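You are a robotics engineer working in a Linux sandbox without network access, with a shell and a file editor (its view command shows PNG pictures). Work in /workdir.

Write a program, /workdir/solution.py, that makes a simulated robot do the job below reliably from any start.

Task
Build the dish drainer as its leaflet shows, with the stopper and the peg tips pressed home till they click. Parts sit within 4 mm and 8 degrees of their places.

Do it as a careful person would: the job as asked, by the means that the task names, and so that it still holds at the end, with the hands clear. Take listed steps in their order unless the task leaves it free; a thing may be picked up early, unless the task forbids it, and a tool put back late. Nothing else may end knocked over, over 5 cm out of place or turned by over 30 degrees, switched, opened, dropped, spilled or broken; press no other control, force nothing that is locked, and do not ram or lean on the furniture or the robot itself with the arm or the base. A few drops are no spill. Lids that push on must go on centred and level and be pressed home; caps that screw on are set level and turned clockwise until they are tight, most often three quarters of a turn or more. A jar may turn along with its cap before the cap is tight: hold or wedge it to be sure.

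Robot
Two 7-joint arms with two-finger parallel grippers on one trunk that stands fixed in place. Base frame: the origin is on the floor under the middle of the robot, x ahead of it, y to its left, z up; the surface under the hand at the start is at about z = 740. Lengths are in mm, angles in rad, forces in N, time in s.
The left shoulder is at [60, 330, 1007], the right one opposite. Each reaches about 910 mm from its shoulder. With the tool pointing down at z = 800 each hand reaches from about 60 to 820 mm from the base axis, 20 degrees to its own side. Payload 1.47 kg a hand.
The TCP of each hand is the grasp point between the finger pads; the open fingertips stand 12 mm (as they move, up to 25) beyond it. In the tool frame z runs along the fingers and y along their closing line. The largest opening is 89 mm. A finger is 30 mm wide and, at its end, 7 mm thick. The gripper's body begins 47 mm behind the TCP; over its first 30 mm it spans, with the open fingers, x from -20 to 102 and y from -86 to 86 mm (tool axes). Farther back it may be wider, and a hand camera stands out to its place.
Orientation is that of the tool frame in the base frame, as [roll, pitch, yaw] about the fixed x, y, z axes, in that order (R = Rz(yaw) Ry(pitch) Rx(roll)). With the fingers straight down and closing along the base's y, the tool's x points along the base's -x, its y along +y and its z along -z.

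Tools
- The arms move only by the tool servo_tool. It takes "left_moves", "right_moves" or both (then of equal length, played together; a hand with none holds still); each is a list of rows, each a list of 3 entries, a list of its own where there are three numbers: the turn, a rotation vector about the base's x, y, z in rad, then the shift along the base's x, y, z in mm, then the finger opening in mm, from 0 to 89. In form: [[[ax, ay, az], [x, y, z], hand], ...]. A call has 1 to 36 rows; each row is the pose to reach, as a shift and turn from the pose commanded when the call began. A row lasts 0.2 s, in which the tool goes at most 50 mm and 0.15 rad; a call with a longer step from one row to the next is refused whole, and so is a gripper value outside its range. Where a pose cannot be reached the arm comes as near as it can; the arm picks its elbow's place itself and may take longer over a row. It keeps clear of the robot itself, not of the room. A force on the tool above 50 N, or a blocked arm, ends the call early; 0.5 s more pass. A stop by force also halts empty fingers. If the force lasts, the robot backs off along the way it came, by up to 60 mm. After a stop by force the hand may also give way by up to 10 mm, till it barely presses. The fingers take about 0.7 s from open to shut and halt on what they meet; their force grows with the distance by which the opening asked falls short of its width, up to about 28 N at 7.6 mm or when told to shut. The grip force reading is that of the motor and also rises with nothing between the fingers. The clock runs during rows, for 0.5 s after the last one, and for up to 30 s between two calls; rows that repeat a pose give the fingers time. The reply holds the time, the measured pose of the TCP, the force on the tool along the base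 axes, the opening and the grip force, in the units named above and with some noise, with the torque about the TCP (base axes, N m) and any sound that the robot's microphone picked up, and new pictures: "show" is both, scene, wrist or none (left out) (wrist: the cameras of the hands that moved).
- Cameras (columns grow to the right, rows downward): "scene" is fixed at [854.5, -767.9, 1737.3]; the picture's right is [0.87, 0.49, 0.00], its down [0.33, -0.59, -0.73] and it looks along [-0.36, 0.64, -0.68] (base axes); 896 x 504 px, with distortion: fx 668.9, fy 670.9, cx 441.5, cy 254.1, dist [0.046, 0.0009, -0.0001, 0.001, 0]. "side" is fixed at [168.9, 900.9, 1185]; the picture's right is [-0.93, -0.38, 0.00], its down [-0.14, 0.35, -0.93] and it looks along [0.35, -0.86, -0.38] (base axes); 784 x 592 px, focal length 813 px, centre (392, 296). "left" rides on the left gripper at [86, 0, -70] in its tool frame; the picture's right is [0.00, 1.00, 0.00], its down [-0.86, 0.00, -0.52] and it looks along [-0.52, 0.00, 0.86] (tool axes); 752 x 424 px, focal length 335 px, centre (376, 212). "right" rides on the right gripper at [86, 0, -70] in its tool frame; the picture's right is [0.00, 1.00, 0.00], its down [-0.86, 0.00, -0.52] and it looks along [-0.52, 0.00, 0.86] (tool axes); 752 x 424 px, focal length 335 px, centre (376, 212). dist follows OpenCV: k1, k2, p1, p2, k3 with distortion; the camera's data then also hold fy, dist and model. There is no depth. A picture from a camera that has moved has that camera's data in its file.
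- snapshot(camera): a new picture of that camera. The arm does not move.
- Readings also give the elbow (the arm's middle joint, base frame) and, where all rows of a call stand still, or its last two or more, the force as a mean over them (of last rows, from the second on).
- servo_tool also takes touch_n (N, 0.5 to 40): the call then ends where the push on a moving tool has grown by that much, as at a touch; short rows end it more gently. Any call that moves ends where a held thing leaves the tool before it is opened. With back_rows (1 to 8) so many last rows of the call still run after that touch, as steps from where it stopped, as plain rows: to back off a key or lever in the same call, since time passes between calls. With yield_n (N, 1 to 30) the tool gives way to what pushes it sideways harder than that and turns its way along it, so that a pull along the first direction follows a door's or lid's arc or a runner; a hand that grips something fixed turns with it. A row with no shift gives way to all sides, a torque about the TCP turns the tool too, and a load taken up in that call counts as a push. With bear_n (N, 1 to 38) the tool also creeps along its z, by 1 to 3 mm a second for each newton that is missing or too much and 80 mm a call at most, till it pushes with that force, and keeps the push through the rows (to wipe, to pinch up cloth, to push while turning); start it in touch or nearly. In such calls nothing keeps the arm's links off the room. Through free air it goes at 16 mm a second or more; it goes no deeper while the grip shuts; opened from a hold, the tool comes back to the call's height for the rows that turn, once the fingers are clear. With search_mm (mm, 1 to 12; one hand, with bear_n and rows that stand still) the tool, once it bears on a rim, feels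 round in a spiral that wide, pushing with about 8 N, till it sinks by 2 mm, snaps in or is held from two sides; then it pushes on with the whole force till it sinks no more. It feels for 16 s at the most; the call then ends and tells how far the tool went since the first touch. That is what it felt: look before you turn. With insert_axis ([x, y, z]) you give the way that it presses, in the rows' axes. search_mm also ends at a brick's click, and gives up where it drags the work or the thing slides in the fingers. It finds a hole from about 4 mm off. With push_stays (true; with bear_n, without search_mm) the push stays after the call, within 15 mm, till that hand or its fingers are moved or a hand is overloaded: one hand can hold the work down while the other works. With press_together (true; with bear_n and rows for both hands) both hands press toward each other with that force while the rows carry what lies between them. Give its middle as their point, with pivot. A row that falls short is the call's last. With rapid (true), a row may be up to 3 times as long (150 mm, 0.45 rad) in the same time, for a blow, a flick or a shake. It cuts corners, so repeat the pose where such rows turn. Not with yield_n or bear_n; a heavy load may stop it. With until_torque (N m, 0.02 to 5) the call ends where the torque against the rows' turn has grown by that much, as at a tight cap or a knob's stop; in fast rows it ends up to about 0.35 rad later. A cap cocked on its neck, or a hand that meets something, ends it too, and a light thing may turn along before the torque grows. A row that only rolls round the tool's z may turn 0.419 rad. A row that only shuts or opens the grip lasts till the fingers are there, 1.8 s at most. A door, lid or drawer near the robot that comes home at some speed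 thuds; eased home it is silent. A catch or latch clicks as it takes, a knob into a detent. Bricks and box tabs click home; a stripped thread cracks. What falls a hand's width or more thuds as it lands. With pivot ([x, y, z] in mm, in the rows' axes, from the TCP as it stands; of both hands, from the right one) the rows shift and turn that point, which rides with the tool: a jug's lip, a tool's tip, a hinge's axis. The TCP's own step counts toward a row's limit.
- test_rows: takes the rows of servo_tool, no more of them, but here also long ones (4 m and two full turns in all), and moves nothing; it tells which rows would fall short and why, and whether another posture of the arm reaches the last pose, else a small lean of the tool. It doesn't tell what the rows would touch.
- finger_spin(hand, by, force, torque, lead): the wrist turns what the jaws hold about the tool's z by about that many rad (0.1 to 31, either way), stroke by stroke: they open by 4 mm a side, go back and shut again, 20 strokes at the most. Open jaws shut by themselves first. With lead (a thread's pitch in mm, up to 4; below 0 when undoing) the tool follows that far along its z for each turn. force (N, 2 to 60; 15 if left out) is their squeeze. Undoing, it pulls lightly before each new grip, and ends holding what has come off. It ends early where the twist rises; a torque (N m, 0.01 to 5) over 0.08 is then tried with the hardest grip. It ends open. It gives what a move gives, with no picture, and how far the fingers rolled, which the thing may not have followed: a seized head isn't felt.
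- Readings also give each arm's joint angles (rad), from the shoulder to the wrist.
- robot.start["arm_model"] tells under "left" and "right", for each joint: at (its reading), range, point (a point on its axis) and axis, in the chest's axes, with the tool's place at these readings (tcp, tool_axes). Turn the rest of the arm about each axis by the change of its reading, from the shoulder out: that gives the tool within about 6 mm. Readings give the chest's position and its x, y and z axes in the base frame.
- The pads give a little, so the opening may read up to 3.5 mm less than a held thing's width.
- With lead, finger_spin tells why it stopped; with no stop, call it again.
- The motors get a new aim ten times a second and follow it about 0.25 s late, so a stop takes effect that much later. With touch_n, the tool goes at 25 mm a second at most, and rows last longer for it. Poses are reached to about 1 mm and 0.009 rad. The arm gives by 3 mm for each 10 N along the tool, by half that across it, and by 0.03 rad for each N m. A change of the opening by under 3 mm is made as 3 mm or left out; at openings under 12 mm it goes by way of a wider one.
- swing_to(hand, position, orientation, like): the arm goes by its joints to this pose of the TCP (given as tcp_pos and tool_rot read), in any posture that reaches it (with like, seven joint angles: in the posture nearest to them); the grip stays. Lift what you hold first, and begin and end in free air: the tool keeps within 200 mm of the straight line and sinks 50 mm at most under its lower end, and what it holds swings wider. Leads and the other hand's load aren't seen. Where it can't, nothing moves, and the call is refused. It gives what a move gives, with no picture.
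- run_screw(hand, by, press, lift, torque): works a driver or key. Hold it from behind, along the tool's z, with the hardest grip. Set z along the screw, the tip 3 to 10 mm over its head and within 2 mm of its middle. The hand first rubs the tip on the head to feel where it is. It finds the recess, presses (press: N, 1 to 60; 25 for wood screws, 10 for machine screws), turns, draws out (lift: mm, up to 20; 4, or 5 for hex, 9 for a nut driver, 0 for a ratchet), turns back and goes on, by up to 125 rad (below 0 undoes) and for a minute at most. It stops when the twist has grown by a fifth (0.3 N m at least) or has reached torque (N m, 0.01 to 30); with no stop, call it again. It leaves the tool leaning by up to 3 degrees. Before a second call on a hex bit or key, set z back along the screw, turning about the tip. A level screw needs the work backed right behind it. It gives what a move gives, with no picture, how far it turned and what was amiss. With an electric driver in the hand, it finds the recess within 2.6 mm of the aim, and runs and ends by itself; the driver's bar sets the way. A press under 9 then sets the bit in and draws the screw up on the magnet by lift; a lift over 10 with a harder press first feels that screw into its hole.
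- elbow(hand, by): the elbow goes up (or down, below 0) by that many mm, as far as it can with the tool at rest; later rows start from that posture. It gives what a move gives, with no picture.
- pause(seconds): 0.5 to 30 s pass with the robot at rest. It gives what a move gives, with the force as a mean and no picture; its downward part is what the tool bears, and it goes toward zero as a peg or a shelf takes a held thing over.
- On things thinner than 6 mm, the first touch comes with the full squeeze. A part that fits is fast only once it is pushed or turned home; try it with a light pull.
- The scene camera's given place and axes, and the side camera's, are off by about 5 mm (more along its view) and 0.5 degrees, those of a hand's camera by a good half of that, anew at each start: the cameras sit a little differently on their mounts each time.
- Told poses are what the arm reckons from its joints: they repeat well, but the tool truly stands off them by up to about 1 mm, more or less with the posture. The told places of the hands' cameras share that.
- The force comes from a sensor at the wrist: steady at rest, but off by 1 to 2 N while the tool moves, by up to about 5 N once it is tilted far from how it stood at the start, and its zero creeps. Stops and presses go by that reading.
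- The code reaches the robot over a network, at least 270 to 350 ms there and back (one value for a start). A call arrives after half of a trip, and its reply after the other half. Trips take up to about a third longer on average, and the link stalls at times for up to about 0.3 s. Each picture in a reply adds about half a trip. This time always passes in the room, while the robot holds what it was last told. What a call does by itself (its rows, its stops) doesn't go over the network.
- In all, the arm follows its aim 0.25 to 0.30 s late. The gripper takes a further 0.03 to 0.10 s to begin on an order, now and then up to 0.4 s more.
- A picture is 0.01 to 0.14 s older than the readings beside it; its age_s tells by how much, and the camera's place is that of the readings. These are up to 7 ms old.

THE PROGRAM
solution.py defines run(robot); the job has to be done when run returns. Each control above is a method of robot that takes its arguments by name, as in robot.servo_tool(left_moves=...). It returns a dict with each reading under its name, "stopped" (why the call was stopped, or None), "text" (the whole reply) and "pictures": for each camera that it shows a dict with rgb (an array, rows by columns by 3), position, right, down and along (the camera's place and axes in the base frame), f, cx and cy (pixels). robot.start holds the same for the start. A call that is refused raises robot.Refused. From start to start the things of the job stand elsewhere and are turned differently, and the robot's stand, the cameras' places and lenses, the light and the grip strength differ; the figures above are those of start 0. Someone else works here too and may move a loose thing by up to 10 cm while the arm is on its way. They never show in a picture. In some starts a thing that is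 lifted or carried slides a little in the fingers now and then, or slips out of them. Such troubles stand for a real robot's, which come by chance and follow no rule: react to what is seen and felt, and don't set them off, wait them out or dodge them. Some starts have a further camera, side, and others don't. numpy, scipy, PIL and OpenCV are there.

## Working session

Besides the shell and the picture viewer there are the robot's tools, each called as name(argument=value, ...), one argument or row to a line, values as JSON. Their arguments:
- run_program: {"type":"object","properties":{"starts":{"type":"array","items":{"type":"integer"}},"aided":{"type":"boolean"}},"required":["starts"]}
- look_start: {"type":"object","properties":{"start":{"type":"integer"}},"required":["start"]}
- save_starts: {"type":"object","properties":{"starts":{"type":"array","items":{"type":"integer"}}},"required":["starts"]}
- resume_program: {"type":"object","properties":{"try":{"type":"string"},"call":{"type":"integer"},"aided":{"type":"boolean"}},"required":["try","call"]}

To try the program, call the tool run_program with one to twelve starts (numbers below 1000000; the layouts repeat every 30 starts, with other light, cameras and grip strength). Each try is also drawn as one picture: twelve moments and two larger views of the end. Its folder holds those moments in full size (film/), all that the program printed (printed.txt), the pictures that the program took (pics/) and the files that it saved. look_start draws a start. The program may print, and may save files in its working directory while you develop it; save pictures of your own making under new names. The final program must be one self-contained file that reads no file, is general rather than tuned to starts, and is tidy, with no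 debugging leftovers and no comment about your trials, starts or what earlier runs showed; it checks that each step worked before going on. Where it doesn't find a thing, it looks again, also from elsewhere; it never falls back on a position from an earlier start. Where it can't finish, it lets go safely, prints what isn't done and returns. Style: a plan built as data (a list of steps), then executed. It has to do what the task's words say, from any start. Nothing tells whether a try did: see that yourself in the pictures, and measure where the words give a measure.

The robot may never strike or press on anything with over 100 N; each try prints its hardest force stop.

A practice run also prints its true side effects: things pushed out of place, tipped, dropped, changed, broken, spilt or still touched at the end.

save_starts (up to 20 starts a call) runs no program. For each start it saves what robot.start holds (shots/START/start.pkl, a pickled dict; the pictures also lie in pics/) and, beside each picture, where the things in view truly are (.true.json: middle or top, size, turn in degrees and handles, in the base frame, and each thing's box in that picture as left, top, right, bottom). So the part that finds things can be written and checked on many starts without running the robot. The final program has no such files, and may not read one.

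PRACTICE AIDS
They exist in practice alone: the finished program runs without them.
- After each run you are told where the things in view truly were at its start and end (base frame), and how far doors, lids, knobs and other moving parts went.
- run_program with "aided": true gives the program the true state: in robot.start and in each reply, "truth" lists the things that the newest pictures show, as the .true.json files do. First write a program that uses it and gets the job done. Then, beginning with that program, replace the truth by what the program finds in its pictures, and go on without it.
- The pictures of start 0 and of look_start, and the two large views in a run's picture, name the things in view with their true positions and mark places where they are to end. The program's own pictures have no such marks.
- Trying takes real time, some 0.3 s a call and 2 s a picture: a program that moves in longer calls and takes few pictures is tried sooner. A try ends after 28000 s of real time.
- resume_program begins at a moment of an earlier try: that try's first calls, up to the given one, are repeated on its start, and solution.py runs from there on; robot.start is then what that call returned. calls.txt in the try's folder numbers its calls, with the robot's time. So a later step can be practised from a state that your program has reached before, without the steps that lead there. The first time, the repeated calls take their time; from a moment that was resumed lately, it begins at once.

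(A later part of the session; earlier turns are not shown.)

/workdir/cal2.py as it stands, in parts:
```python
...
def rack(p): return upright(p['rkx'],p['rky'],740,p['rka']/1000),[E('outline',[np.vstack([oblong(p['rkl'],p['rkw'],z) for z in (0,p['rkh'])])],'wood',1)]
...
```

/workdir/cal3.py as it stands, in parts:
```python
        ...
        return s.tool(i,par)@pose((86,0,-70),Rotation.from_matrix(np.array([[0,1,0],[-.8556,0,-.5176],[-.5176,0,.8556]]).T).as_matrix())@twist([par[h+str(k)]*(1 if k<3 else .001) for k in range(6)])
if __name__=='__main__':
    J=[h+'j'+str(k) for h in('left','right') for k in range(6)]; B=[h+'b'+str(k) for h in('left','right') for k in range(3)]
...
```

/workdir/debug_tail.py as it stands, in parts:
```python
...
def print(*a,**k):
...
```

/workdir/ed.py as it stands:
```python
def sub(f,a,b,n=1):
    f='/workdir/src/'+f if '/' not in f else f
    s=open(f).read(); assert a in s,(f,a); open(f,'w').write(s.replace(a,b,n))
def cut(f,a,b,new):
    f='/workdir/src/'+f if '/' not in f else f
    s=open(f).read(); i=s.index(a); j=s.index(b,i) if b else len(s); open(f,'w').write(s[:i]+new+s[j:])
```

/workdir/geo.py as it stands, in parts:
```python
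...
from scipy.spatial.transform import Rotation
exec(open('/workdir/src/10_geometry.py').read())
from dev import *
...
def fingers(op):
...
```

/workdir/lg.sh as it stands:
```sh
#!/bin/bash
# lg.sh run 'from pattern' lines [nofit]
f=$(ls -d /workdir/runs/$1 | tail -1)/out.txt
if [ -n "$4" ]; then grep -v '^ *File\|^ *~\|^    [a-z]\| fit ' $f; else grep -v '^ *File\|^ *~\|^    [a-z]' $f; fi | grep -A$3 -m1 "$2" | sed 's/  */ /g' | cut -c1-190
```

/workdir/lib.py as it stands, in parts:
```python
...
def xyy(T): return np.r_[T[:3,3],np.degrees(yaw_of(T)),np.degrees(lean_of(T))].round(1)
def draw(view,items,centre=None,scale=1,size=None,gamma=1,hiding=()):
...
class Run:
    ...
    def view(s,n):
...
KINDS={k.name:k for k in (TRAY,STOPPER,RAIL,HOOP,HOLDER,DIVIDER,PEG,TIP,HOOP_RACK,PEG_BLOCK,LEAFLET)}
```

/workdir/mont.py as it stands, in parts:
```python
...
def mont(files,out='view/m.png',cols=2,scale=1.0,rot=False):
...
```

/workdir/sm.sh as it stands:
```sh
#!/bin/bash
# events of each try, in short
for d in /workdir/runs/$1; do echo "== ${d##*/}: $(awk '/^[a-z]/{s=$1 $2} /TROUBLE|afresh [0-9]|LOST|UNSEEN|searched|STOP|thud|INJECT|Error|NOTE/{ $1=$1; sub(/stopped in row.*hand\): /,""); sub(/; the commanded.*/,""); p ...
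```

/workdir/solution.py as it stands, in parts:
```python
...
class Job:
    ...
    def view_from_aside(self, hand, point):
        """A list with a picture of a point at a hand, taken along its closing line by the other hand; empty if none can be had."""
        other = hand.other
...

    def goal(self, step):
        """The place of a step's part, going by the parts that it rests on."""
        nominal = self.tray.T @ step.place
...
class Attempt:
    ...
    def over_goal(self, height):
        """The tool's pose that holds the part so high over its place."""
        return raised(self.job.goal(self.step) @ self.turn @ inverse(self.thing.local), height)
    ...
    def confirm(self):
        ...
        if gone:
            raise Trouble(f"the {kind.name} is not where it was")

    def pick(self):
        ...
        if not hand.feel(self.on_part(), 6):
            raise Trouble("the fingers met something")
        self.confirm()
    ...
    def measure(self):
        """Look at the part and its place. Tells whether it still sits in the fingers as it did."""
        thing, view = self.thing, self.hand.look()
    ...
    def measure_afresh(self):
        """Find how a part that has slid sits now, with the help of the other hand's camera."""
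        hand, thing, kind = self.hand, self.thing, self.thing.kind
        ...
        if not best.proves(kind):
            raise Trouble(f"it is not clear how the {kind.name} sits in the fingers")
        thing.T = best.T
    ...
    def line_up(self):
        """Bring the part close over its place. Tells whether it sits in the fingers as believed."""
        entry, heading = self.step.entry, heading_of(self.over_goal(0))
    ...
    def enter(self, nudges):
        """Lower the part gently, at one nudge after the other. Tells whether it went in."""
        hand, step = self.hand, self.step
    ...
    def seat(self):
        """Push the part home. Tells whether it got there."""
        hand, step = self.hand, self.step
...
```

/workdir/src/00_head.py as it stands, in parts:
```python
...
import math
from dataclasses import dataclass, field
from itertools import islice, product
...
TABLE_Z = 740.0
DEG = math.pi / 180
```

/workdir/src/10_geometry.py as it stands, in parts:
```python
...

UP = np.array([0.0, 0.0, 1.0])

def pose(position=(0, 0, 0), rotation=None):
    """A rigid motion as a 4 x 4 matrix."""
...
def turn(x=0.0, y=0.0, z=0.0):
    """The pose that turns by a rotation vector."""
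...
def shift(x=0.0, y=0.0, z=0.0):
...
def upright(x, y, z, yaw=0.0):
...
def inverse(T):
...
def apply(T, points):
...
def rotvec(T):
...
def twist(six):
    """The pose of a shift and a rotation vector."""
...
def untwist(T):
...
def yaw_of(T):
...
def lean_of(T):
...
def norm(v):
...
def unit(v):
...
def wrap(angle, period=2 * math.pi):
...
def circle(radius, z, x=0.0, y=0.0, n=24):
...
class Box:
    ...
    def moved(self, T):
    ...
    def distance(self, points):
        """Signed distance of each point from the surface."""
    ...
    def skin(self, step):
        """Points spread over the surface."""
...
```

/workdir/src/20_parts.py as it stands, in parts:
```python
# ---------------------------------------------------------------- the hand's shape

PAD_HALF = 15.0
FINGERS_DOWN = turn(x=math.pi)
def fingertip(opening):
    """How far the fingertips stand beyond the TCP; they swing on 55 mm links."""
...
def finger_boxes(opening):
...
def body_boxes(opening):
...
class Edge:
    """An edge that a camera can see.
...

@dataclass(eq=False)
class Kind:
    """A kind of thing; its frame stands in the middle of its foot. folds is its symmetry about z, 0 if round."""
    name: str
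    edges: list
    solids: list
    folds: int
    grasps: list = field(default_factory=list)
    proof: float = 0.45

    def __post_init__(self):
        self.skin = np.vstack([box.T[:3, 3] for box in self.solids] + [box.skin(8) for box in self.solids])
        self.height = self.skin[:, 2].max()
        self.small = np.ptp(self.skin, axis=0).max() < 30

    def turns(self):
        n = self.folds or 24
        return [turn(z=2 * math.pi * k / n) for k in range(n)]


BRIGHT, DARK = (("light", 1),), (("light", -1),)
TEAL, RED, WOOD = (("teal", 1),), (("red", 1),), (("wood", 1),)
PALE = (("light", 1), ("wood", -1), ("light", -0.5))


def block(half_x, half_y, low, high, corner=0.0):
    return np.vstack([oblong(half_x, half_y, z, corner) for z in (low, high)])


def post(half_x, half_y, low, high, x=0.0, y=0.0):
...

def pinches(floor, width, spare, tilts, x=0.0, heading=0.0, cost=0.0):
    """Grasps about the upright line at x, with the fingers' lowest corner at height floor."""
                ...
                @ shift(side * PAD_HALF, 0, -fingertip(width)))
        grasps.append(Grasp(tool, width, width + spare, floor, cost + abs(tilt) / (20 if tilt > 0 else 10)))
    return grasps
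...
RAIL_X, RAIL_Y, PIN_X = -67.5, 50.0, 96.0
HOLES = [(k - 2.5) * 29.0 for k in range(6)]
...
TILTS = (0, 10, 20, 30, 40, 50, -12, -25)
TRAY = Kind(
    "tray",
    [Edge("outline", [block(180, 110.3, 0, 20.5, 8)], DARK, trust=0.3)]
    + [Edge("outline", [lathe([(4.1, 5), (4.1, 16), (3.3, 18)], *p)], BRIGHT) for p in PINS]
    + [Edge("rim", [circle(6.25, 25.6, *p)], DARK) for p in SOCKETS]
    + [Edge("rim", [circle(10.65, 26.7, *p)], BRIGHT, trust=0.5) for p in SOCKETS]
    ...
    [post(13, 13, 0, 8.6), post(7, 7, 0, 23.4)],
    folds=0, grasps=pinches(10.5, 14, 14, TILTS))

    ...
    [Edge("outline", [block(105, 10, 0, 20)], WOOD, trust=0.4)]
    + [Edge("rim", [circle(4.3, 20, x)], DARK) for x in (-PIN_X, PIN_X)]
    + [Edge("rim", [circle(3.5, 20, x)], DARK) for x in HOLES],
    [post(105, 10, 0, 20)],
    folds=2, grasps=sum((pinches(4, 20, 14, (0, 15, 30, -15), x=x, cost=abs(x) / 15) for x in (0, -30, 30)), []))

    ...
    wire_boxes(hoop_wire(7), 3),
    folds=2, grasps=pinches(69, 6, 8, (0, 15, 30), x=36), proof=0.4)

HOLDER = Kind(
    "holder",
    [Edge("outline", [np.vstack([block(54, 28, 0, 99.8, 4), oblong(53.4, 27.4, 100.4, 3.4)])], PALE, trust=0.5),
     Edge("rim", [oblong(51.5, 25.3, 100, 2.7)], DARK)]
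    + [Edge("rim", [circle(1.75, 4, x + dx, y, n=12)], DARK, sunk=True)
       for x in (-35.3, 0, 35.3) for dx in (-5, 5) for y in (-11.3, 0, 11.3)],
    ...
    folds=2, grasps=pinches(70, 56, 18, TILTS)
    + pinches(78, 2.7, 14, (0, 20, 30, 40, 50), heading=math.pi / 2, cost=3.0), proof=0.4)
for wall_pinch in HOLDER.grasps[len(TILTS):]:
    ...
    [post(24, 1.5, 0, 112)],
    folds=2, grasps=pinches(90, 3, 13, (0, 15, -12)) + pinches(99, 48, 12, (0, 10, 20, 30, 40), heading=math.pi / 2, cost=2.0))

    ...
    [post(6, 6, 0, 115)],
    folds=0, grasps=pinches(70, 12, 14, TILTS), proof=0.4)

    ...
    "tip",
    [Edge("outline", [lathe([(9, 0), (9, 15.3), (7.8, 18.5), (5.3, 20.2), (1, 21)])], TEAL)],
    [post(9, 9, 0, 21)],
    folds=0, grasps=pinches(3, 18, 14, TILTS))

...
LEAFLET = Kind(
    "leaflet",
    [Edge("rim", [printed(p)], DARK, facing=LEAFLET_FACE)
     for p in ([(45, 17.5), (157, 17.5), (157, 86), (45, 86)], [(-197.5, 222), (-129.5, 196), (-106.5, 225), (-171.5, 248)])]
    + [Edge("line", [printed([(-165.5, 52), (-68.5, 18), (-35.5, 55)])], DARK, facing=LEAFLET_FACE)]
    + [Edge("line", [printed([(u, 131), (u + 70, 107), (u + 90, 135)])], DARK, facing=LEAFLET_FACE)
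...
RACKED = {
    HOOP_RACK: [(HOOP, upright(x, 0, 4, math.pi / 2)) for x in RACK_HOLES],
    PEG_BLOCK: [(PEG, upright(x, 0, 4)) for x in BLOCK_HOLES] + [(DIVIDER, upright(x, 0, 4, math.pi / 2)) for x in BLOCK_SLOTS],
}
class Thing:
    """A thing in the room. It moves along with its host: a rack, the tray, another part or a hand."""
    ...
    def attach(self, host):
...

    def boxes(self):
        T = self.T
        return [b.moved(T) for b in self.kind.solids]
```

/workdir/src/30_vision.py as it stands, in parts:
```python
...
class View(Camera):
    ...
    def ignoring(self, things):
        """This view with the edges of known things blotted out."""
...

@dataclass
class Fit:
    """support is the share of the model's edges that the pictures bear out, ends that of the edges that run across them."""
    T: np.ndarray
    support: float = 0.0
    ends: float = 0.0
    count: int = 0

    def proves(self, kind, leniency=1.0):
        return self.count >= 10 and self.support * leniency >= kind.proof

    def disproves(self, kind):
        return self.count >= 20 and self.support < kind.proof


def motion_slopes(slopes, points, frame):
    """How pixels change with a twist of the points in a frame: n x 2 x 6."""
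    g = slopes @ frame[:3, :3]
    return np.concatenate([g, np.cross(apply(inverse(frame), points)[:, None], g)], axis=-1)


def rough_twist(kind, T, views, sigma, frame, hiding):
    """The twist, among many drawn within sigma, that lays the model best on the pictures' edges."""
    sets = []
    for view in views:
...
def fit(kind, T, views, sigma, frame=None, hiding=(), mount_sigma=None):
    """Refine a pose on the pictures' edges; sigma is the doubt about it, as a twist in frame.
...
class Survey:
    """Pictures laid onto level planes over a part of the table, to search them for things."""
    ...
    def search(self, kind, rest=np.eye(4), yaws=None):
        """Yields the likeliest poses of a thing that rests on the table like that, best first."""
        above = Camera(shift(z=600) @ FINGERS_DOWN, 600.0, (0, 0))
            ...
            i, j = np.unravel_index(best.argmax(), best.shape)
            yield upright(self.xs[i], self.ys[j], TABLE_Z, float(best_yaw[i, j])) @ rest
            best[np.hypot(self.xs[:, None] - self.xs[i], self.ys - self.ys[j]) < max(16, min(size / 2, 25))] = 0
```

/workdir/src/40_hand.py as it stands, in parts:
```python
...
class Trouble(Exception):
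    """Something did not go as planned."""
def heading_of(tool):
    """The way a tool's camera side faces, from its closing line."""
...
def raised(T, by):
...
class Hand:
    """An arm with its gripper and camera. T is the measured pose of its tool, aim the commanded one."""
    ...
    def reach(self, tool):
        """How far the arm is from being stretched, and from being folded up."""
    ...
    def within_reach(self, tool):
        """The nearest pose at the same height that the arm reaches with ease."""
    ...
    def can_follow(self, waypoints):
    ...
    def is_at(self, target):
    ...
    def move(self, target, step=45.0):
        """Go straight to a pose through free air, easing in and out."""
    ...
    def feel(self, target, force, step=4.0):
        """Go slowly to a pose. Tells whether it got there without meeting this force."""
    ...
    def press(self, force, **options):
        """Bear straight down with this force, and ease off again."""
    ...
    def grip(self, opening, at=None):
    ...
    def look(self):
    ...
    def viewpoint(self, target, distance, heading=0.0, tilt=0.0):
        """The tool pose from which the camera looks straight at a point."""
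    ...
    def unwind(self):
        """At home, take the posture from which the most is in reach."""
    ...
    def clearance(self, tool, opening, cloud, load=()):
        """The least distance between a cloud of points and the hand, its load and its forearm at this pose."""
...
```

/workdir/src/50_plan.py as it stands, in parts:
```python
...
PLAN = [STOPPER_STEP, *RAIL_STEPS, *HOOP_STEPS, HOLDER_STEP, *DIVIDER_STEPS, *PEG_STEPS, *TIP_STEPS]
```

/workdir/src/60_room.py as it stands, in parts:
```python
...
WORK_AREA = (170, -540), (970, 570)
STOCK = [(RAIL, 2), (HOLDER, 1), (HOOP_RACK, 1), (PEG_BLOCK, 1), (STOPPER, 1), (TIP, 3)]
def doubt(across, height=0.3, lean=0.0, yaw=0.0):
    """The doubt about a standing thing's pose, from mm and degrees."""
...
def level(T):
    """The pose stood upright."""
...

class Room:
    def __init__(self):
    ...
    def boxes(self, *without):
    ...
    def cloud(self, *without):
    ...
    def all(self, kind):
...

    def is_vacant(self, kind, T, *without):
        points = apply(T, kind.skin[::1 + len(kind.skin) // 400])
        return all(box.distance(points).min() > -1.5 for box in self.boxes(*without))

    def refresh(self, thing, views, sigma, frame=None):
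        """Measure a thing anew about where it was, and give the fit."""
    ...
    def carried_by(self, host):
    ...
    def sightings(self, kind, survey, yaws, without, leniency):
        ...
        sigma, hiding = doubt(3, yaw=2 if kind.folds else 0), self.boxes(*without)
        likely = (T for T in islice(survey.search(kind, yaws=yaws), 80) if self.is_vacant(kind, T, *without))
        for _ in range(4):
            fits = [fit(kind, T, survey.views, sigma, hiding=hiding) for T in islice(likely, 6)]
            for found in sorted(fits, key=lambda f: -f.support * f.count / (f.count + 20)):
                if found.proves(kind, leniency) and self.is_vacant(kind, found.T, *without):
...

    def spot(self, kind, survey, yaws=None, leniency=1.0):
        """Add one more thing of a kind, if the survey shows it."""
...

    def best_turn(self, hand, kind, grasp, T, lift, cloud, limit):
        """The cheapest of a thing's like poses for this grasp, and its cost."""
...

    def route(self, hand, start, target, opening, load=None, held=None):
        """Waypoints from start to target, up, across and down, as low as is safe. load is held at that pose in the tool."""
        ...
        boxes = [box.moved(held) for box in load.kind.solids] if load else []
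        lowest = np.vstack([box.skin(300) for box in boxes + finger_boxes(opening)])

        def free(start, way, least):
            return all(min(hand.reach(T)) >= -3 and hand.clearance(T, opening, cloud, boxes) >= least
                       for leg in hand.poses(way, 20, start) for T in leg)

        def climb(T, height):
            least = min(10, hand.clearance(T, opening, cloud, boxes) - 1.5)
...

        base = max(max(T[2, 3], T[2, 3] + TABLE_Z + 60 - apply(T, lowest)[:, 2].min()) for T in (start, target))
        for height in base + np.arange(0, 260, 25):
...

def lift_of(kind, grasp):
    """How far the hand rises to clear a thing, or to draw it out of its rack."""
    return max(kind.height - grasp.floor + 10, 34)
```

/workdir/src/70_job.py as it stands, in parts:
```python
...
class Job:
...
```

```bash
cd /workdir; ./sm.sh '021*'; ./lg.sh '021_start25' 'hoop 1' 3000 nofit | head -70; ./lg.sh '021_start26' 'hoop 6' 3000 nofit | head -50
```

```text
== 021_start16: [hoop2] afresh 1 [-0.7 0.2 3.5 -0.1 3.7 -0. ] 0.76 0.87 | [divider1] #332 STOP: the held thing left the tool | #332 heard: thud | TROUBLE the right hand was stopped on its way | LOST divider | afresh 0 [ 0.1 -0.1 6.7 -0.1 0. -0.2] 0.97 0.97 | afresh 0 [-0.3 -0.1 11.1 -0.1 0.1 -0.2] 0.97 0.95 | [peg3] afresh 1 [ 0.8 -0.2 -0.5 -0. -0.6 0. ] 0.86 0.86 | 
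== 021_start25: [hoop1] afresh 0 [ 0.5 0.3 11.8 -0.5 12.5 -0. ] 0.72 0.96 | afresh 0 [ 4.9 0.4 12.5 -0.5 9.1 -0. ] 0.72 0.97 | afresh 0 [ 1.7 0.4 11.6 -0.5 11.5 -0. ] 0.72 0.97 | TROUBLE the hoop does not go home | raise RuntimeError("still held") | RuntimeError: still held | 
== 021_start26: [hoop6] afresh 0 [ 0.3 -0.4 -2.9 0.3 0.9 0.3] 0.72 0.97 | afresh 0 [ 0.2 -0.4 -2.9 0.3 1. 0.3] 0.74 0.97 | afresh 0 [ 0.3 -0.4 -2.9 0.3 0.9 0.3] 0.71 0.98 | TROUBLE the hoop does not go home | raise RuntimeError("still held") | RuntimeError: still held | 
== 021_start4: [rail1] afresh 0 [ 0. 0.2 -1.1 -0. -0. -0.1] 0.9 0.96 | [rail2] afresh 0 [-0.1 0.1 -0.2 -0. -0.2 -0. ] 0.88 0.94 | 
== 021_start5: [stopperin] afresh 0 [ 0.3 -0.3 -0.2 0. 0.4 0. ] 0.86 0.91 | [hoop2] afresh 0 [ 0.3 0.3 -3. 0.1 3.4 0.4] 0.75 0.98 | afresh 0 [ 0.2 0.3 -3. 0.2 3.5 0.4] 0.78 0.98 | [hoop3] afresh 0 [ 0.4 0.3 -3.1 0.1 0.5 0.4] 0.77 0.97 | afresh 0 [ 0.1 0.3 -0.4 0.3 0. 0.3] 0.76 0.97 | [hoop5] afresh 0 [ 0.7 0.2 6. -0.1 -2. 0.5] 0.76 0.98 | afresh 0 [-0.3 0.3 -0.7 0.3 -0.9 0.3] 0.74 0.98 | [hoop6] TROUBLE no grasp of the hoop is in reach and clear | [divider1] afresh 0 [-1.8 -0.4 1.2 -0.2 1. -0. ] 0.91 0.94 | [divider2] afresh 0 [-1.2 -0.6 1. -0.3 0.1 -0. ] 0.93 0.93 | [tip3] afresh 0 [ 0.2 -0.4 0.2 0. -0.1 -0. ] 0.74 0.81 | 
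== 021_start6: [stopperin] afresh 0 [ 0.3 -0.2 -0.5 0. 0.2 -0. ] 0.85 0.91 | [hoop6] afresh 1 [ 0.6 0. 0.6 0. 1.9 -0. ] 0.76 0.84 | [divider1] afresh 1 [-0.2 -0.5 2.4 -0. 0.8 0.1] 0.92 0.91 | [divider2] afresh 0 [-1.4 -0.3 5. -0. 0.6 -0. ] 0.97 0.95 | [tip2] afresh 0 [-0.9 0.1 -1.1 -0. -0.8 0. ] 0.51 0.63 | [tip3] afresh 0 [-0.4 -0.4 -2. 0. -0.9 -0. ] 0.88 0.95 | 
hoop 1 in the rails
 pick left 0 1.2 83
 gripped 6.0 [1.4 0.5 1.7]
 afresh 0 [ 0.5 0.3 11.8 -0.5 12.5 -0. ] 0.72 0.96
 probe False 3.1 [-0.5 0.4 -0.3] [-1. -0.]
 afresh 0 [ 4.9 0.4 12.5 -0.5 9.1 -0. ] 0.72 0.97
 afresh 0 [ 1.7 0.4 11.6 -0.5 11.5 -0. ] 0.72 0.97
 probe False 4.7 [ 0. 0.4 -0.1] [-0.4 -0.4]
 TROUBLE the hoop does not go home
Traceback (most recent call last):
<run_path>.Trouble: the hoop does not go home

During handling of the above exception, another exception occurred:

Traceback (most recent call last):
RuntimeError: still held

cpu 54.5 calls 189
hoop 6 in the rails
 pick left 0 3.1 97
 gripped 6.0 [ 0.9 -0.2 -0.6]
 probe False -1.2 [ 0.2 -0.3 -0.9] [-0.7 0.6]
 afresh 0 [ 0.3 -0.4 -2.9 0.3 0.9 0.3] 0.72 0.97
 probe True -4.1 [ 2.3 -0.5 -0.1] [0.9 0.3]
 touch at 3.8 [0.2 0.2 0.4] [0.8 0. ]
 pressed to 3.5 [-3.4 1.2 11.5] 
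 pressed to 3.4 [-2.9 1.2 14.7] 
 seen at 4.3
 afresh 0 [ 0.2 -0.4 -2.9 0.3 1. 0.3] 0.74 0.97
 probe True -4.8 [ 0.8 0.2 -0.8] [0.5 0.1]
 touch at 3.8 [ 0.5 0.3 -0.3] [ 0.7 -0.1]
 pressed to 3.3 [-3.4 1.5 11.1] 
 pressed to 3.0 [-3.6 1.7 14.4] 
 seen at 4.3
 afresh 0 [ 0.3 -0.4 -2.9 0.3 0.9 0.3] 0.71 0.98
 probe True -4.5 [ 2.8 0.2 -0.6] [ 0.9 -0.5]
 touch at 4.0 [ 0.9 0.5 -0.2] [ 1.2 -0.4]
 pressed to 3.6 [-2.8 1.8 11.1] 
 pressed to 3.4 [-3.2 1.6 14.5] 
 seen at 4.7
 TROUBLE the hoop does not go home
Traceback (most recent call last):
<run_path>.Trouble: the hoop does not go home

During handling of the above exception, another exception occurred:

Traceback (most recent call last):
RuntimeError: still held

cpu 63.3 calls 319
```

```bash
cd /workdir; cat > /tmp/e.py <<'EOF'
from ed import *
sub('30_vision.py','''"""Yields the likeliest poses of a thing that rests on the table like that, best first."""''','''"""Yields the likeliest poses of a thing that rests on the table like that, with their scores, best first."""''')
sub('30_vision.py','''            yield upright(self.xs[i], self.ys[j], TABLE_Z, float(best_yaw[i, j])) @ rest''','''            yield best[i, j], upright(self.xs[i], self.ys[j], TABLE_Z, float(best_yaw[i, j])) @ rest''')
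sub('60_room.py','likely = (T for T in islice(survey.search','likely = (T for _, T in islice(survey.search')
sub('20_parts.py','''        self.height = self.skin[:, 2].max()
''','''        self.height = self.skin[:, 2].max()
        self.middle = shift(z=self.height / 2)
''')
sub('20_parts.py','''        return [turn(z=2 * math.pi * k / n) for k in range(n)]
''','''        return [turn(z=2 * math.pi * k / n) for k in range(n)]

    def rests(self):
        """Poses on the floor in many attitudes, the lowest first."""
        points, rests = np.vstack([p for edge in self.edges for p in edge.pieces]), []
        for lean in np.linspace(0, math.pi / 2, 5) if self.reversible else np.linspace(0, math.pi, 9):
            ways = max(1, 2 * round(4 * math.sin(lean))) if self.folds else 1
            for k in range(ways):
                T = turn(y=lean) @ turn(z=k * math.pi / ways)
                rests.append(shift(z=max(e.radius for e in self.edges) - apply(T, points)[:, 2].min()) @ T)
        return sorted(rests, key=lambda T: (T @ self.middle)[2, 3])
''')
sub('20_parts.py','''    proof: float = 0.45
''','''    proof: float = 0.45
    reversible: bool = False
''')
sub('20_parts.py','''    + [Edge("rim", [circle(4.3, 20, x)], DARK) for x in (-PIN_X, PIN_X)]
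    + [Edge("rim", [circle(3.5, 20, x)], DARK) for x in HOLES],
    [post(105, 10, 0, 20)],
    folds=2, ''','''    + [Edge("rim", [circle(4.3 if abs(x) == PIN_X else 3.5, 10 + 10 * s, x)[::s]], DARK, facing=(0, 0, s))
       for x in (-PIN_X, *HOLES, PIN_X) for s in (1, -1)],
    [post(105, 10, 0, 20)],
    folds=2, reversible=True, ''')
sub('20_parts.py','''    folds=2, grasps=pinches(90, 3''','''    folds=2, reversible=True, grasps=pinches(90, 3''')
EOF
python3 /tmp/e.py; cat > t11.py <<'EOF'
from lib import *
import itertools
def cases(pats):
    for d in pats:
        for dd in sorted(glob.glob('runs/'+d)):
            try: R=Run(dd)
            except Exception as e: continue
            for note in getattr(R,'notes',[]): yield R,note
if __name__=='__main__':
    ims=[]
    for R,(name,T,ns,known) in cases(sys.argv[1:]):
        v=R.view(ns[0]); im=draw(v.ignoring([]),[(KINDS[n],t) for n,t in known],scale=0.62); cv2.putText(im,'%s %s %d'%(R.d[5:],name,ns[0]),(3,14),0,0.5,(0,255,255),1); ims.append(im)
    mont(ims,cols=3)
EOF
python3 t11.py '020*' '021*'
```

```text
(no output)
```

View /workdir/view/m.png

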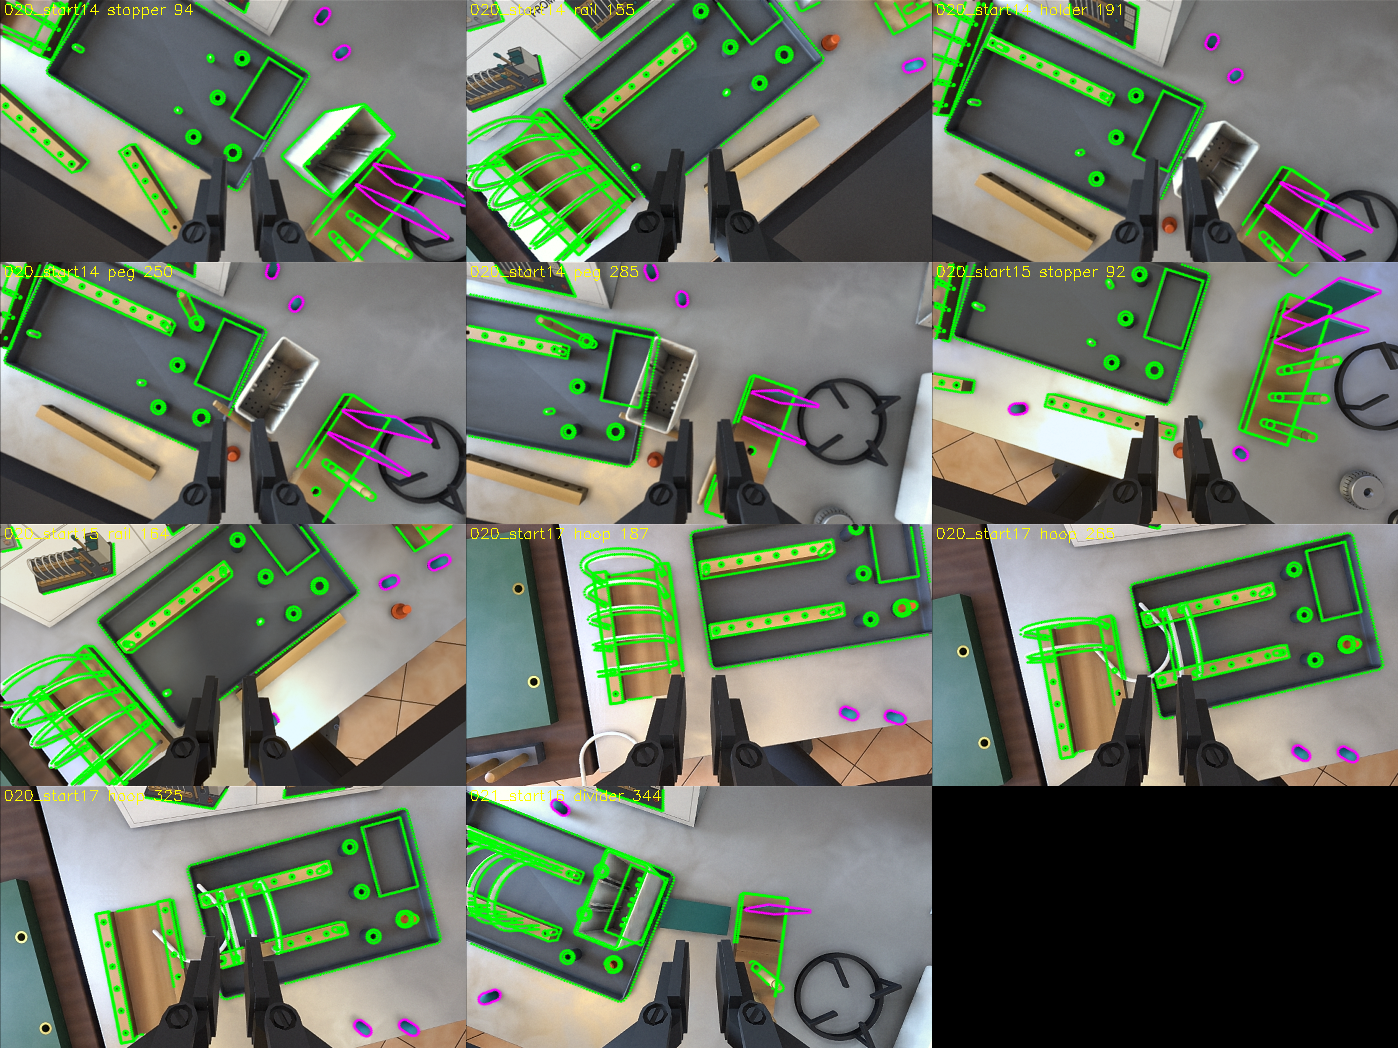

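```bash
cd /workdir; cat > /tmp/e.py <<'EOF'
from ed import *
sub('60_room.py','''    def spot(self, kind''','''    def settle(self, thing, views, guesses, spread):
        """The best fit of a part that may lie any way, from guesses that are off by about spread."""
        kind, hiding = thing.kind, self.boxes(thing)
        sigma = np.r_[np.ones(3), np.full(3, 2 / kind.size) * (1, 1, bool(kind.folds))]
        for share, keep in ((1, 6), (0.6, 3), (0.25, 1)):
            fits = [fit(kind, T, views, share * spread * sigma, T @ kind.middle, hiding) for T in guesses]
            fits = sorted((f for f in fits if self.is_vacant(kind, f.T, thing, give=4)), key=Fit.merit, reverse=True)[:keep]
            guesses = [f.T for f in fits]
        return fits[0] if fits else Fit(thing.T)

    def discover(self, thing, views, middle, lifts=(0, 0, 25, 60)):
        """Search the views for a part in any attitude, the lowest ones first. Tells whether it was found."""
        kind, rests = thing.kind, thing.kind.rests()
        views = [view.ignoring(other for other in self.things if other is not thing) for view in views]
        best = Fit(thing.T)
        for tier, lift in enumerate(lifts):
            for group in [[view] for view in views[:3]] if tier else [views]:
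                survey = Survey(group, middle[:2] - 220, middle[:2] + 220)
                hints = [hint for rest in (rests if tier else rests[:3] + [pose()])
                         for hint in islice(survey.search(kind, raised(rest, lift)), 3) if self.is_vacant(kind, hint[1], thing, give=7)]
                found = self.settle(thing, views, [T for _, T in sorted(hints, key=lambda hint: -hint[0])[:16]], 5)
                best = max(best, found, key=Fit.merit)
                print("   tier", tier, len(hints), xyy(found.T @ kind.middle), round(found.support, 2), found.count)
                if best.proves(kind, 0.8):
                    break
            if best.proves(kind):
                thing.T = best.T
                return True
        return False

    def spot(self, kind''')
sub('60_room.py','''    def is_vacant(self, kind, T, *without):
        points = apply(T, kind.skin[::1 + len(kind.skin) // 400])
        return all(box.distance(points).min() > -1.5 for box in self.boxes(*without))''','''    def is_vacant(self, kind, T, *without, give=1.5):
        points = apply(T, kind.skin[::1 + len(kind.skin) // 400])
        return points[:, 2].min() > TABLE_Z - 4 - give and all(box.distance(points).min() > -give for box in self.boxes(*without))''')
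sub('60_room.py','sorted(fits, key=lambda f: -f.support * f.count / (f.count + 20))','sorted(fits, key=Fit.merit, reverse=True)')
sub('30_vision.py','''    def proves(self''','''    def merit(self):
        return self.support * self.count / (self.count + 20)

    def proves(self''')
sub('20_parts.py','''        self.small = np.ptp(self.skin, axis=0).max() < 30''','''        self.size = np.ptp(self.skin, axis=0).max()
        self.small = self.size < 30''')
EOF
python3 /tmp/e.py; cat > t12.py <<'EOF'
from t11 import *
import lib
ims=[]; sel=[int(a) for a in sys.argv[1].split(',')] if sys.argv[1]!='-' else None
for R,(name,T,ns,known) in cases(sys.argv[2:]):
    if sel and ns[0] not in sel: continue
    room=Room(); room.things=[Thing(KINDS[n],t) for n,t in known]; th=Thing(KINDS[name],T); room.things.append(th)
    views=[R.view(n) for n in ns]; t=time.time()
    ok=room.discover(th,views,T[:3,3])
    print(R.d[5:],ns[0],name,ok,xyy(th.T@th.kind.middle),round(time.time()-t,1),'s',flush=True)
    c=(th.T@th.kind.middle)[:3,3]
    for v in views[1:3]:
        im=draw(v,[(th.kind,th.T)],c,min(5,200/th.kind.size*0.9),(230,230),hiding=room.boxes(th)); cv2.putText(im,'%s %d %s'%(name,ns[0],ok),(3,14),0,0.5,(0,255,255),1); ims.append(im)
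mont(ims,cols=6)
EOF
timeout 570 python3 t12.py - '020*' '021*'
```

```text
   tier 0 11 [ 352.2 -198.2  745.2   -0.     2.7] 0.94 23
020_start14 94 stopper True [ 352.2 -198.2  745.2   -0.     2.7] 1.8 s
   tier 0 10 [284.    8.9 748.9 -95.7  76.3] 0.87 333
020_start14 155 rail True [284.    8.9 748.9 -95.7  76.3] 4.1 s
   tier 0 10 [ 478.1 -202.1  790.5  170.8    0.7] 0.67 964
020_start14 191 holder True [ 478.1 -202.1  790.5  170.8    0.7] 6.1 s
   tier 0 12 [283.3 -38.1 757.9 -94.4  96. ] 0.48 206
020_start14 250 peg True [283.3 -38.1 757.9 -94.4  96. ] 3.3 s
   tier 0 12 [ 411.4 -190.9  760.9   76.2   74.1] 0.66 179
020_start14 285 peg True [ 411.4 -190.9  760.9   76.2   74.1] 3.3 s
   tier 0 9 [ 376.3 -256.4  752.    -0.     0.4] 0.97 44
020_start15 92 stopper True [ 376.3 -256.4  752.    -0.     0.4] 1.6 s
   tier 0 10 [424.6 -65.3 754.6  90.7  92.9] 0.7 477
020_start15 164 rail True [424.6 -65.3 754.6  90.7  92.9] 4.4 s
   tier 0 11 [316.8 435.8 743.9  88.3  90.3] 0.85 321
020_start17 187 hoop True [316.8 435.8 743.9  88.3  90.3] 3.8 s
   tier 0 4 [589.1 272.1 765.8 120.6  89.7] 0.41 536
020_start17 265 hoop True [589.1 272.1 765.8 120.6  89.7] 2.8 s
   tier 0 5 [587.8 270.7 766.6 120.8  90.9] 0.4 579
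020_start17 325 hoop True [587.8 270.7 766.6 120.8  90.9] 2.9 s
   tier 0 7 [ 561.3 -121.7  752.3   13.8  100.6] 0.91 336
021_start16 344 divider True [ 561.3 -121.7  752.3   13.8  100.6] 3.0 s
```

View /workdir/view/m.png

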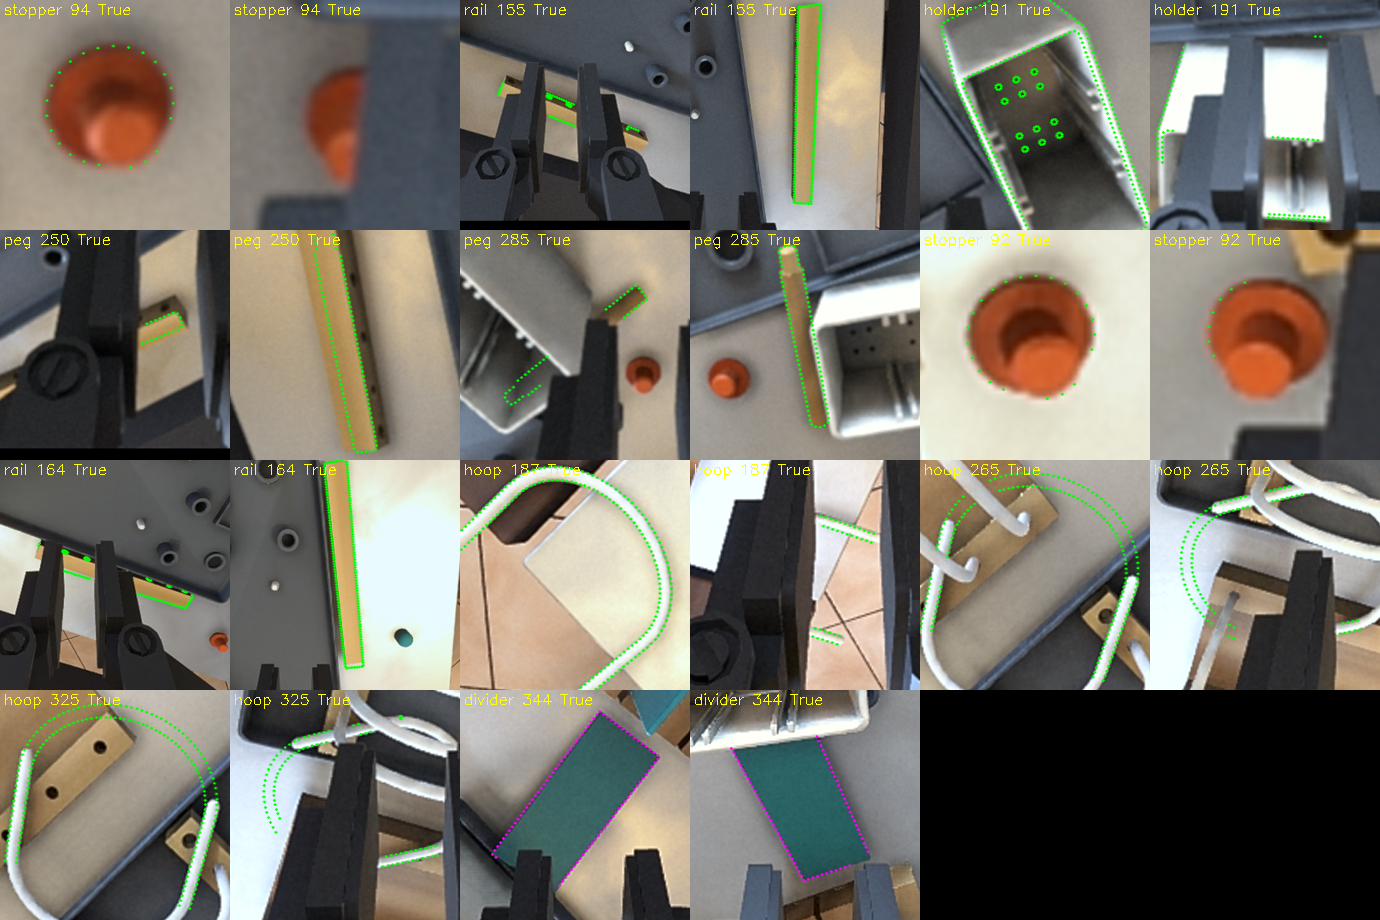

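```bash
cd /workdir; cat > /tmp/e.py <<'EOF'
from ed import *
# ---- parts
cut('20_parts.py','@dataclass\nclass Grasp:','@dataclass(eq=False)\nclass Kind','''@dataclass
class Grasp:
    """The tool's pose on a part. A usual grasp comes and goes along the part's axis, any other along the fingers."""
    tool: np.ndarray
    width: float
    opening: float
    cost: float
    usual: bool = True

    def backed(self, by):
        return shift(z=by) @ self.tool if self.usual else self.tool @ shift(z=-by)


@dataclass
class Span:
    """Where a part can be pinched however it lies: along axis, or across it for a rod. The fingertips go depth past point."""
    point: tuple
    axis: tuple
    width: float
    depth: float
    rod: bool = False


''')
sub('20_parts.py','''    reversible: bool = False
''','''    reversible: bool = False
    spans: list = field(default_factory=list)
''')
sub('20_parts.py','''    """A kind of thing; its frame stands in the middle of its foot. folds is its symmetry about z, 0 if round."""''','''    """A kind of thing; its frame stands in the middle of its foot.

    folds is its symmetry about z, 0 if round; a reversible thing is the same upside down.
    proof is the share of its edges that must be seen.
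    """''')
sub('20_parts.py','''        self.middle = shift(z=self.height / 2)
''','''        self.middle = shift(z=self.height / 2)
        self.flip = self.middle @ turn(y=math.pi) @ inverse(self.middle)
''')
sub('20_parts.py','''    def rests(self):''','''    def lift(self, grasp):
        """How far the hand draws back to clear the thing, or rises to draw it out of its rack."""
        ends = apply(grasp.tool, [(x, 0, fingertip(grasp.width)) for x in (-PAD_HALF, PAD_HALF)])
        return max(self.height - ends[:, 2].min() + 10, 34) if grasp.usual else 40

    def odd_grasps(self, T, tilts=(0, 15, -15, 30, -30, 45, -40, 60), depths=(0, 5)):
        """Grasps from above of a thing at any pose, clear of the table and of the thing itself."""
        grasps = []
        for span, side, deeper in product(self.spans, (1, -1), depths):
            axis = side * T[:3, :3] @ span.axis
            closing = np.cross(UP, axis) if span.rod else axis
            if norm(closing[:2]) < (0.3 if span.rod else 0.85):
                continue
            across = unit(np.cross(closing, UP))
            frame = pose(apply(T, span.point), np.c_[across, unit(closing), np.cross(across, unit(closing))])
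            cost = norm(span.point - self.middle[:3, 3]) / 40 - deeper / 5 + 3 * abs(frame[2, 1])
            for grasp in pinches(-span.depth - deeper, span.width, 13, tilts, cost=cost + 1):
                tool = frame @ grasp.tool
                sunk = TABLE_Z + 0.3 - lowest(finger_boxes(span.width) + finger_boxes(grasp.opening), tool)
                tool = shift(z=max(sunk, 0)) @ tool
                own = apply(inverse(tool) @ T, self.skin)
                shut = span.width * (1.42 if span.rod else 1) + 3
                if (sunk < 1.5 and lowest(body_boxes(grasp.opening), tool) > TABLE_Z + 4
                        and all(box.distance(own).min() > 0 for box in finger_boxes(shut) + body_boxes(shut))):
                    grasps.append(Grasp(inverse(T) @ tool, grasp.width, grasp.opening, grasp.cost, usual=False))
        return grasps

    def rests(self):''')
sub('20_parts.py','Grasp(tool, width, width + spare, floor, cost + abs(tilt) / (20 if tilt > 0 else 10)))','Grasp(tool, width, width + spare, cost + slant(tilt)))')
sub('20_parts.py','def pinches(','''def slant(tilt):
    """The cost of tilting the tool by so many degrees; its camera side rises with the tilt."""
    return tilt / 20 if tilt > 0 else -tilt / 10


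def pinches(''')
sub('20_parts.py','grasps=pinches(10.5, 14, 14, TILTS))','grasps=pinches(10.5, 14, 14, TILTS), spans=[Span((0, 0, z), UP, 14, 4, rod=True) for z in (15, 20)])')
sub('20_parts.py','for x in (0, -30, 30)), []))','''for x in (0, -30, 30)), []),
    spans=[Span((x, 0, 10), axis, 20, 6) for x in (-75, -50, 0, 50, 75) for axis in (SIDEWAYS, UP)])''')
sub('20_parts.py','x=36), proof=0.4)','''x=36), proof=0.4,
    spans=[Span((x, 0, z), axis, 6, 2.2, rod=axis is UP) for x in (-50, 50) for z in (16, 38) for axis in (UP, AHEAD)]
    + [Span((0, 0, 97), AHEAD, 6, 2.2, rod=True)])''')
sub('20_parts.py','cost=3.0), proof=0.4)','''cost=3.0), proof=0.4,
    spans=[Span((x, 0, z), SIDEWAYS, 56, 8) for x in (-38, 38) for z in (18, 50, 82)]
    + [Span((x, y, 92), AHEAD, 2.7, 5) for x in (-52.65, 52.65) for y in (-8, 8)])''')
sub('20_parts.py','heading=math.pi / 2, cost=2.0))','''heading=math.pi / 2, cost=2.0),
    spans=[Span((0, 0, z), AHEAD, 48, 1.1) for z in (16, 36, 56, 76, 96)]
    + [Span((x, 0, z), SIDEWAYS, 3, 4) for x in (-14, 14) for z in (16, 96)])''')
sub('20_parts.py','grasps=pinches(70, 12, 14, TILTS), proof=0.4)','grasps=pinches(70, 12, 14, TILTS), proof=0.4, spans=[Span((0, 0, z), UP, 12, 5, rod=True) for z in (14, 35, 60, 85)])')
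sub('20_parts.py','grasps=pinches(3, 18, 14, TILTS))','grasps=pinches(3, 18, 14, TILTS), spans=[Span((0, 0, z), UP, 18, 7, rod=True) for z in (8, 13)])')
sub('20_parts.py','''(5.3, 20.2), (1, 21)])], TEAL)],''','''(5.3, 20.2), (1, 21)])], TEAL),
     Edge("rim", [circle(4.6, 0)[::-1]], DARK, facing=-UP)],''')
sub('20_parts.py','''    def boxes(self):
        T = self.T''','''    def stands(self):
        return lean_of(self.T) < (15 if self.kind.small else 5) * DEG

    def middle(self):
        return (self.T @ self.kind.middle)[:3, 3]

    def boxes(self):
        T = self.T''')
# ---- geometry
sub('10_geometry.py','UP = np.array([0.0, 0.0, 1.0])','AHEAD, SIDEWAYS, UP = np.eye(3)')
sub('10_geometry.py','''# ---------------------------------------------------------------- the hand's shape''','''def lowest(boxes, T):
    """The height of the lowest corner of boxes that ride on a pose."""
    return min(box.T[2, 3] - np.abs(box.T[2, :3]) @ box.half for box in (box.moved(T) for box in boxes))


# ---------------------------------------------------------------- the hand's shape''')
# ---- room
cut('60_room.py','@dataclass\nclass Handling','class Room','')
cut('60_room.py','    def discover(self','    def spot(self','''    def discover(self, thing, views, middle):
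        """Search the views for a part in any attitude, the lowest ones first. Tells whether it was found."""
        kind, rests, best = thing.kind, thing.kind.rests(), Fit(thing.T)
        searches = [(views, rests[:3] + [pose()])]
        searches += [([view], [raised(rest, lift) for rest in rests]) for lift in (0, 30) for view in views[:3]]
        for group, poses in searches:
            survey = Survey(group, middle[:2] - 220, middle[:2] + 220)
            hints = [hint for T in poses for hint in islice(survey.search(kind, T), 3) if self.is_vacant(kind, hint[1], give=7)]
            found = self.settle(thing, views, [T for _, T in sorted(hints, key=lambda hint: -hint[0])[:16]], 5)
            best = max(best, found, key=Fit.merit)
            print("   tier", len(hints), xyy(found.T @ kind.middle), round(found.support, 2), found.count)
            if best.merit() > 0.6:
                break
        thing.T = best.T
        return best.proves(kind)

    def revise(self, views, middle):
        """Bring what stands around a point up to date."""
        survey = Survey(views, middle[:2] - 330, middle[:2] + 330)
        for thing in self.things:
            if not thing.host and thing.stands() and norm(thing.T[:3, 3] - middle) < 250:
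                if self.refresh(thing, views, doubt(1.5, yaw=0.7)).disproves(thing.kind):
                    self.locate(thing, survey, yaw_of(thing.T) + np.arange(-35, 35) * DEG if thing.kind.folds == 1 else None)

''')
cut('60_room.py','    def best_turn(self','    def route(self','')
cut('60_room.py','\n\ndef lift_of(',None,'')
sub('60_room.py','''        lowest = np.vstack([box.skin(300) for box in boxes + finger_boxes(opening)])

        def free(start, way, least):
            return all(min(hand.reach(T)) >= -3 and hand.clearance(T, opening, cloud, boxes) >= least
                       for leg in hand.poses(way, 20, start) for T in leg)
''','''
        def free(start, way, least):
            return all(min(hand.reach(T)) >= -3 and hand.clearance(T, opening, cloud, boxes) >= least
                       for leg in hand.poses(way, 20 if least >= 10 else 7, start) for T in leg)
''')
sub('60_room.py','apply(T, lowest)[:, 2].min())','lowest(boxes + finger_boxes(opening), T))')
EOF
python3 /tmp/e.py
cat > src/65_choice.py <<'EOF'
# ---------------------------------------------------------------- which hand takes a part, and how

@dataclass
class Handling:
    """How a hand takes a part: pick and place are its like poses at either end.

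    place is None if the part is to be passed on; meeting is the other hand's pose if it comes from there.
    """
    cost: float
    hand: Hand
    grasp: Grasp
    pick: np.ndarray
    place: np.ndarray = None
    meeting: np.ndarray = None


def by_cost(option):
    return option.cost


class Planner:
    """Chooses the grasps that bring a part to its goal."""
    LIMIT = 40.0

    def __init__(self, room, hands, thing, goal, entry):
        self.room, self.hands, self.thing, self.kind = room, hands, thing, thing.kind
        self.goal, self.entry, self.cloud = level(goal), entry, room.cloud(thing)

    def best_turn(self, hand, grasp, T, turns, lift, limit):
        """The cheapest of a part's like poses for this grasp, and its cost."""
        best = limit, None
        options = [(self.room.strain(hand, T @ half @ grasp.tool, lift), half) for half in turns]
        for cost, half in sorted(options, key=lambda option: option[0]):
            if cost >= best[0]:
                break
            tools = [raised(T @ half @ grasp.tool, up) for up in (0, lift / 2, lift)]
            tools += [] if grasp.usual else [T @ half @ grasp.backed(by) for by in (20, 40, 60)]
            gap = min(hand.clearance(tool, grasp.opening, self.cloud) for tool in tools)
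            cost += 12 / min(gap, 12) - 1 if gap > 1 else 12 - gap
            if gap > -2.5 and cost < best[0]:
                best = cost, half
        return best

    def placing(self, hand, grasp, limit):
        """The cost of putting the part down with this grasp, and its turn there."""
        more = 0
        if not grasp.usual:
            tilt = math.degrees(math.atan2(grasp.tool[2, 0], -grasp.tool[2, 2]))
            more = 2 * slant(tilt) + 10 * abs(grasp.tool[2, 1]) if -46 < tilt < 76 else math.inf
        lift = max(self.entry + 25, self.kind.lift(grasp))
        cost, place = self.best_turn(hand, grasp, self.goal, self.kind.turns(), lift, limit - more)
        return more + cost, place

    def first(self):
        """The best way to take the part from where it is."""
        return (self.thing.stands() and self.usual_pick()) or self.odd_pick()

    def usual_pick(self):
        best, limit = None, self.LIMIT
        for grasp, hand in product(sorted(self.kind.grasps, key=by_cost), self.hands):
            cost, pick = self.best_turn(hand, grasp, level(self.thing.T), self.kind.turns(), self.kind.lift(grasp), limit - grasp.cost)
            more, place = (0, None) if pick is None else self.placing(hand, grasp, limit - grasp.cost - cost)
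            if place is not None:
                limit = grasp.cost + cost + more
                best = Handling(limit, hand, grasp, pick, place)
        return best

    def odd_pick(self):
        picks, best, limit, passings = [], None, 2 * self.LIMIT, 0
        for grasp, hand in product(self.kind.odd_grasps(self.thing.T), self.hands):
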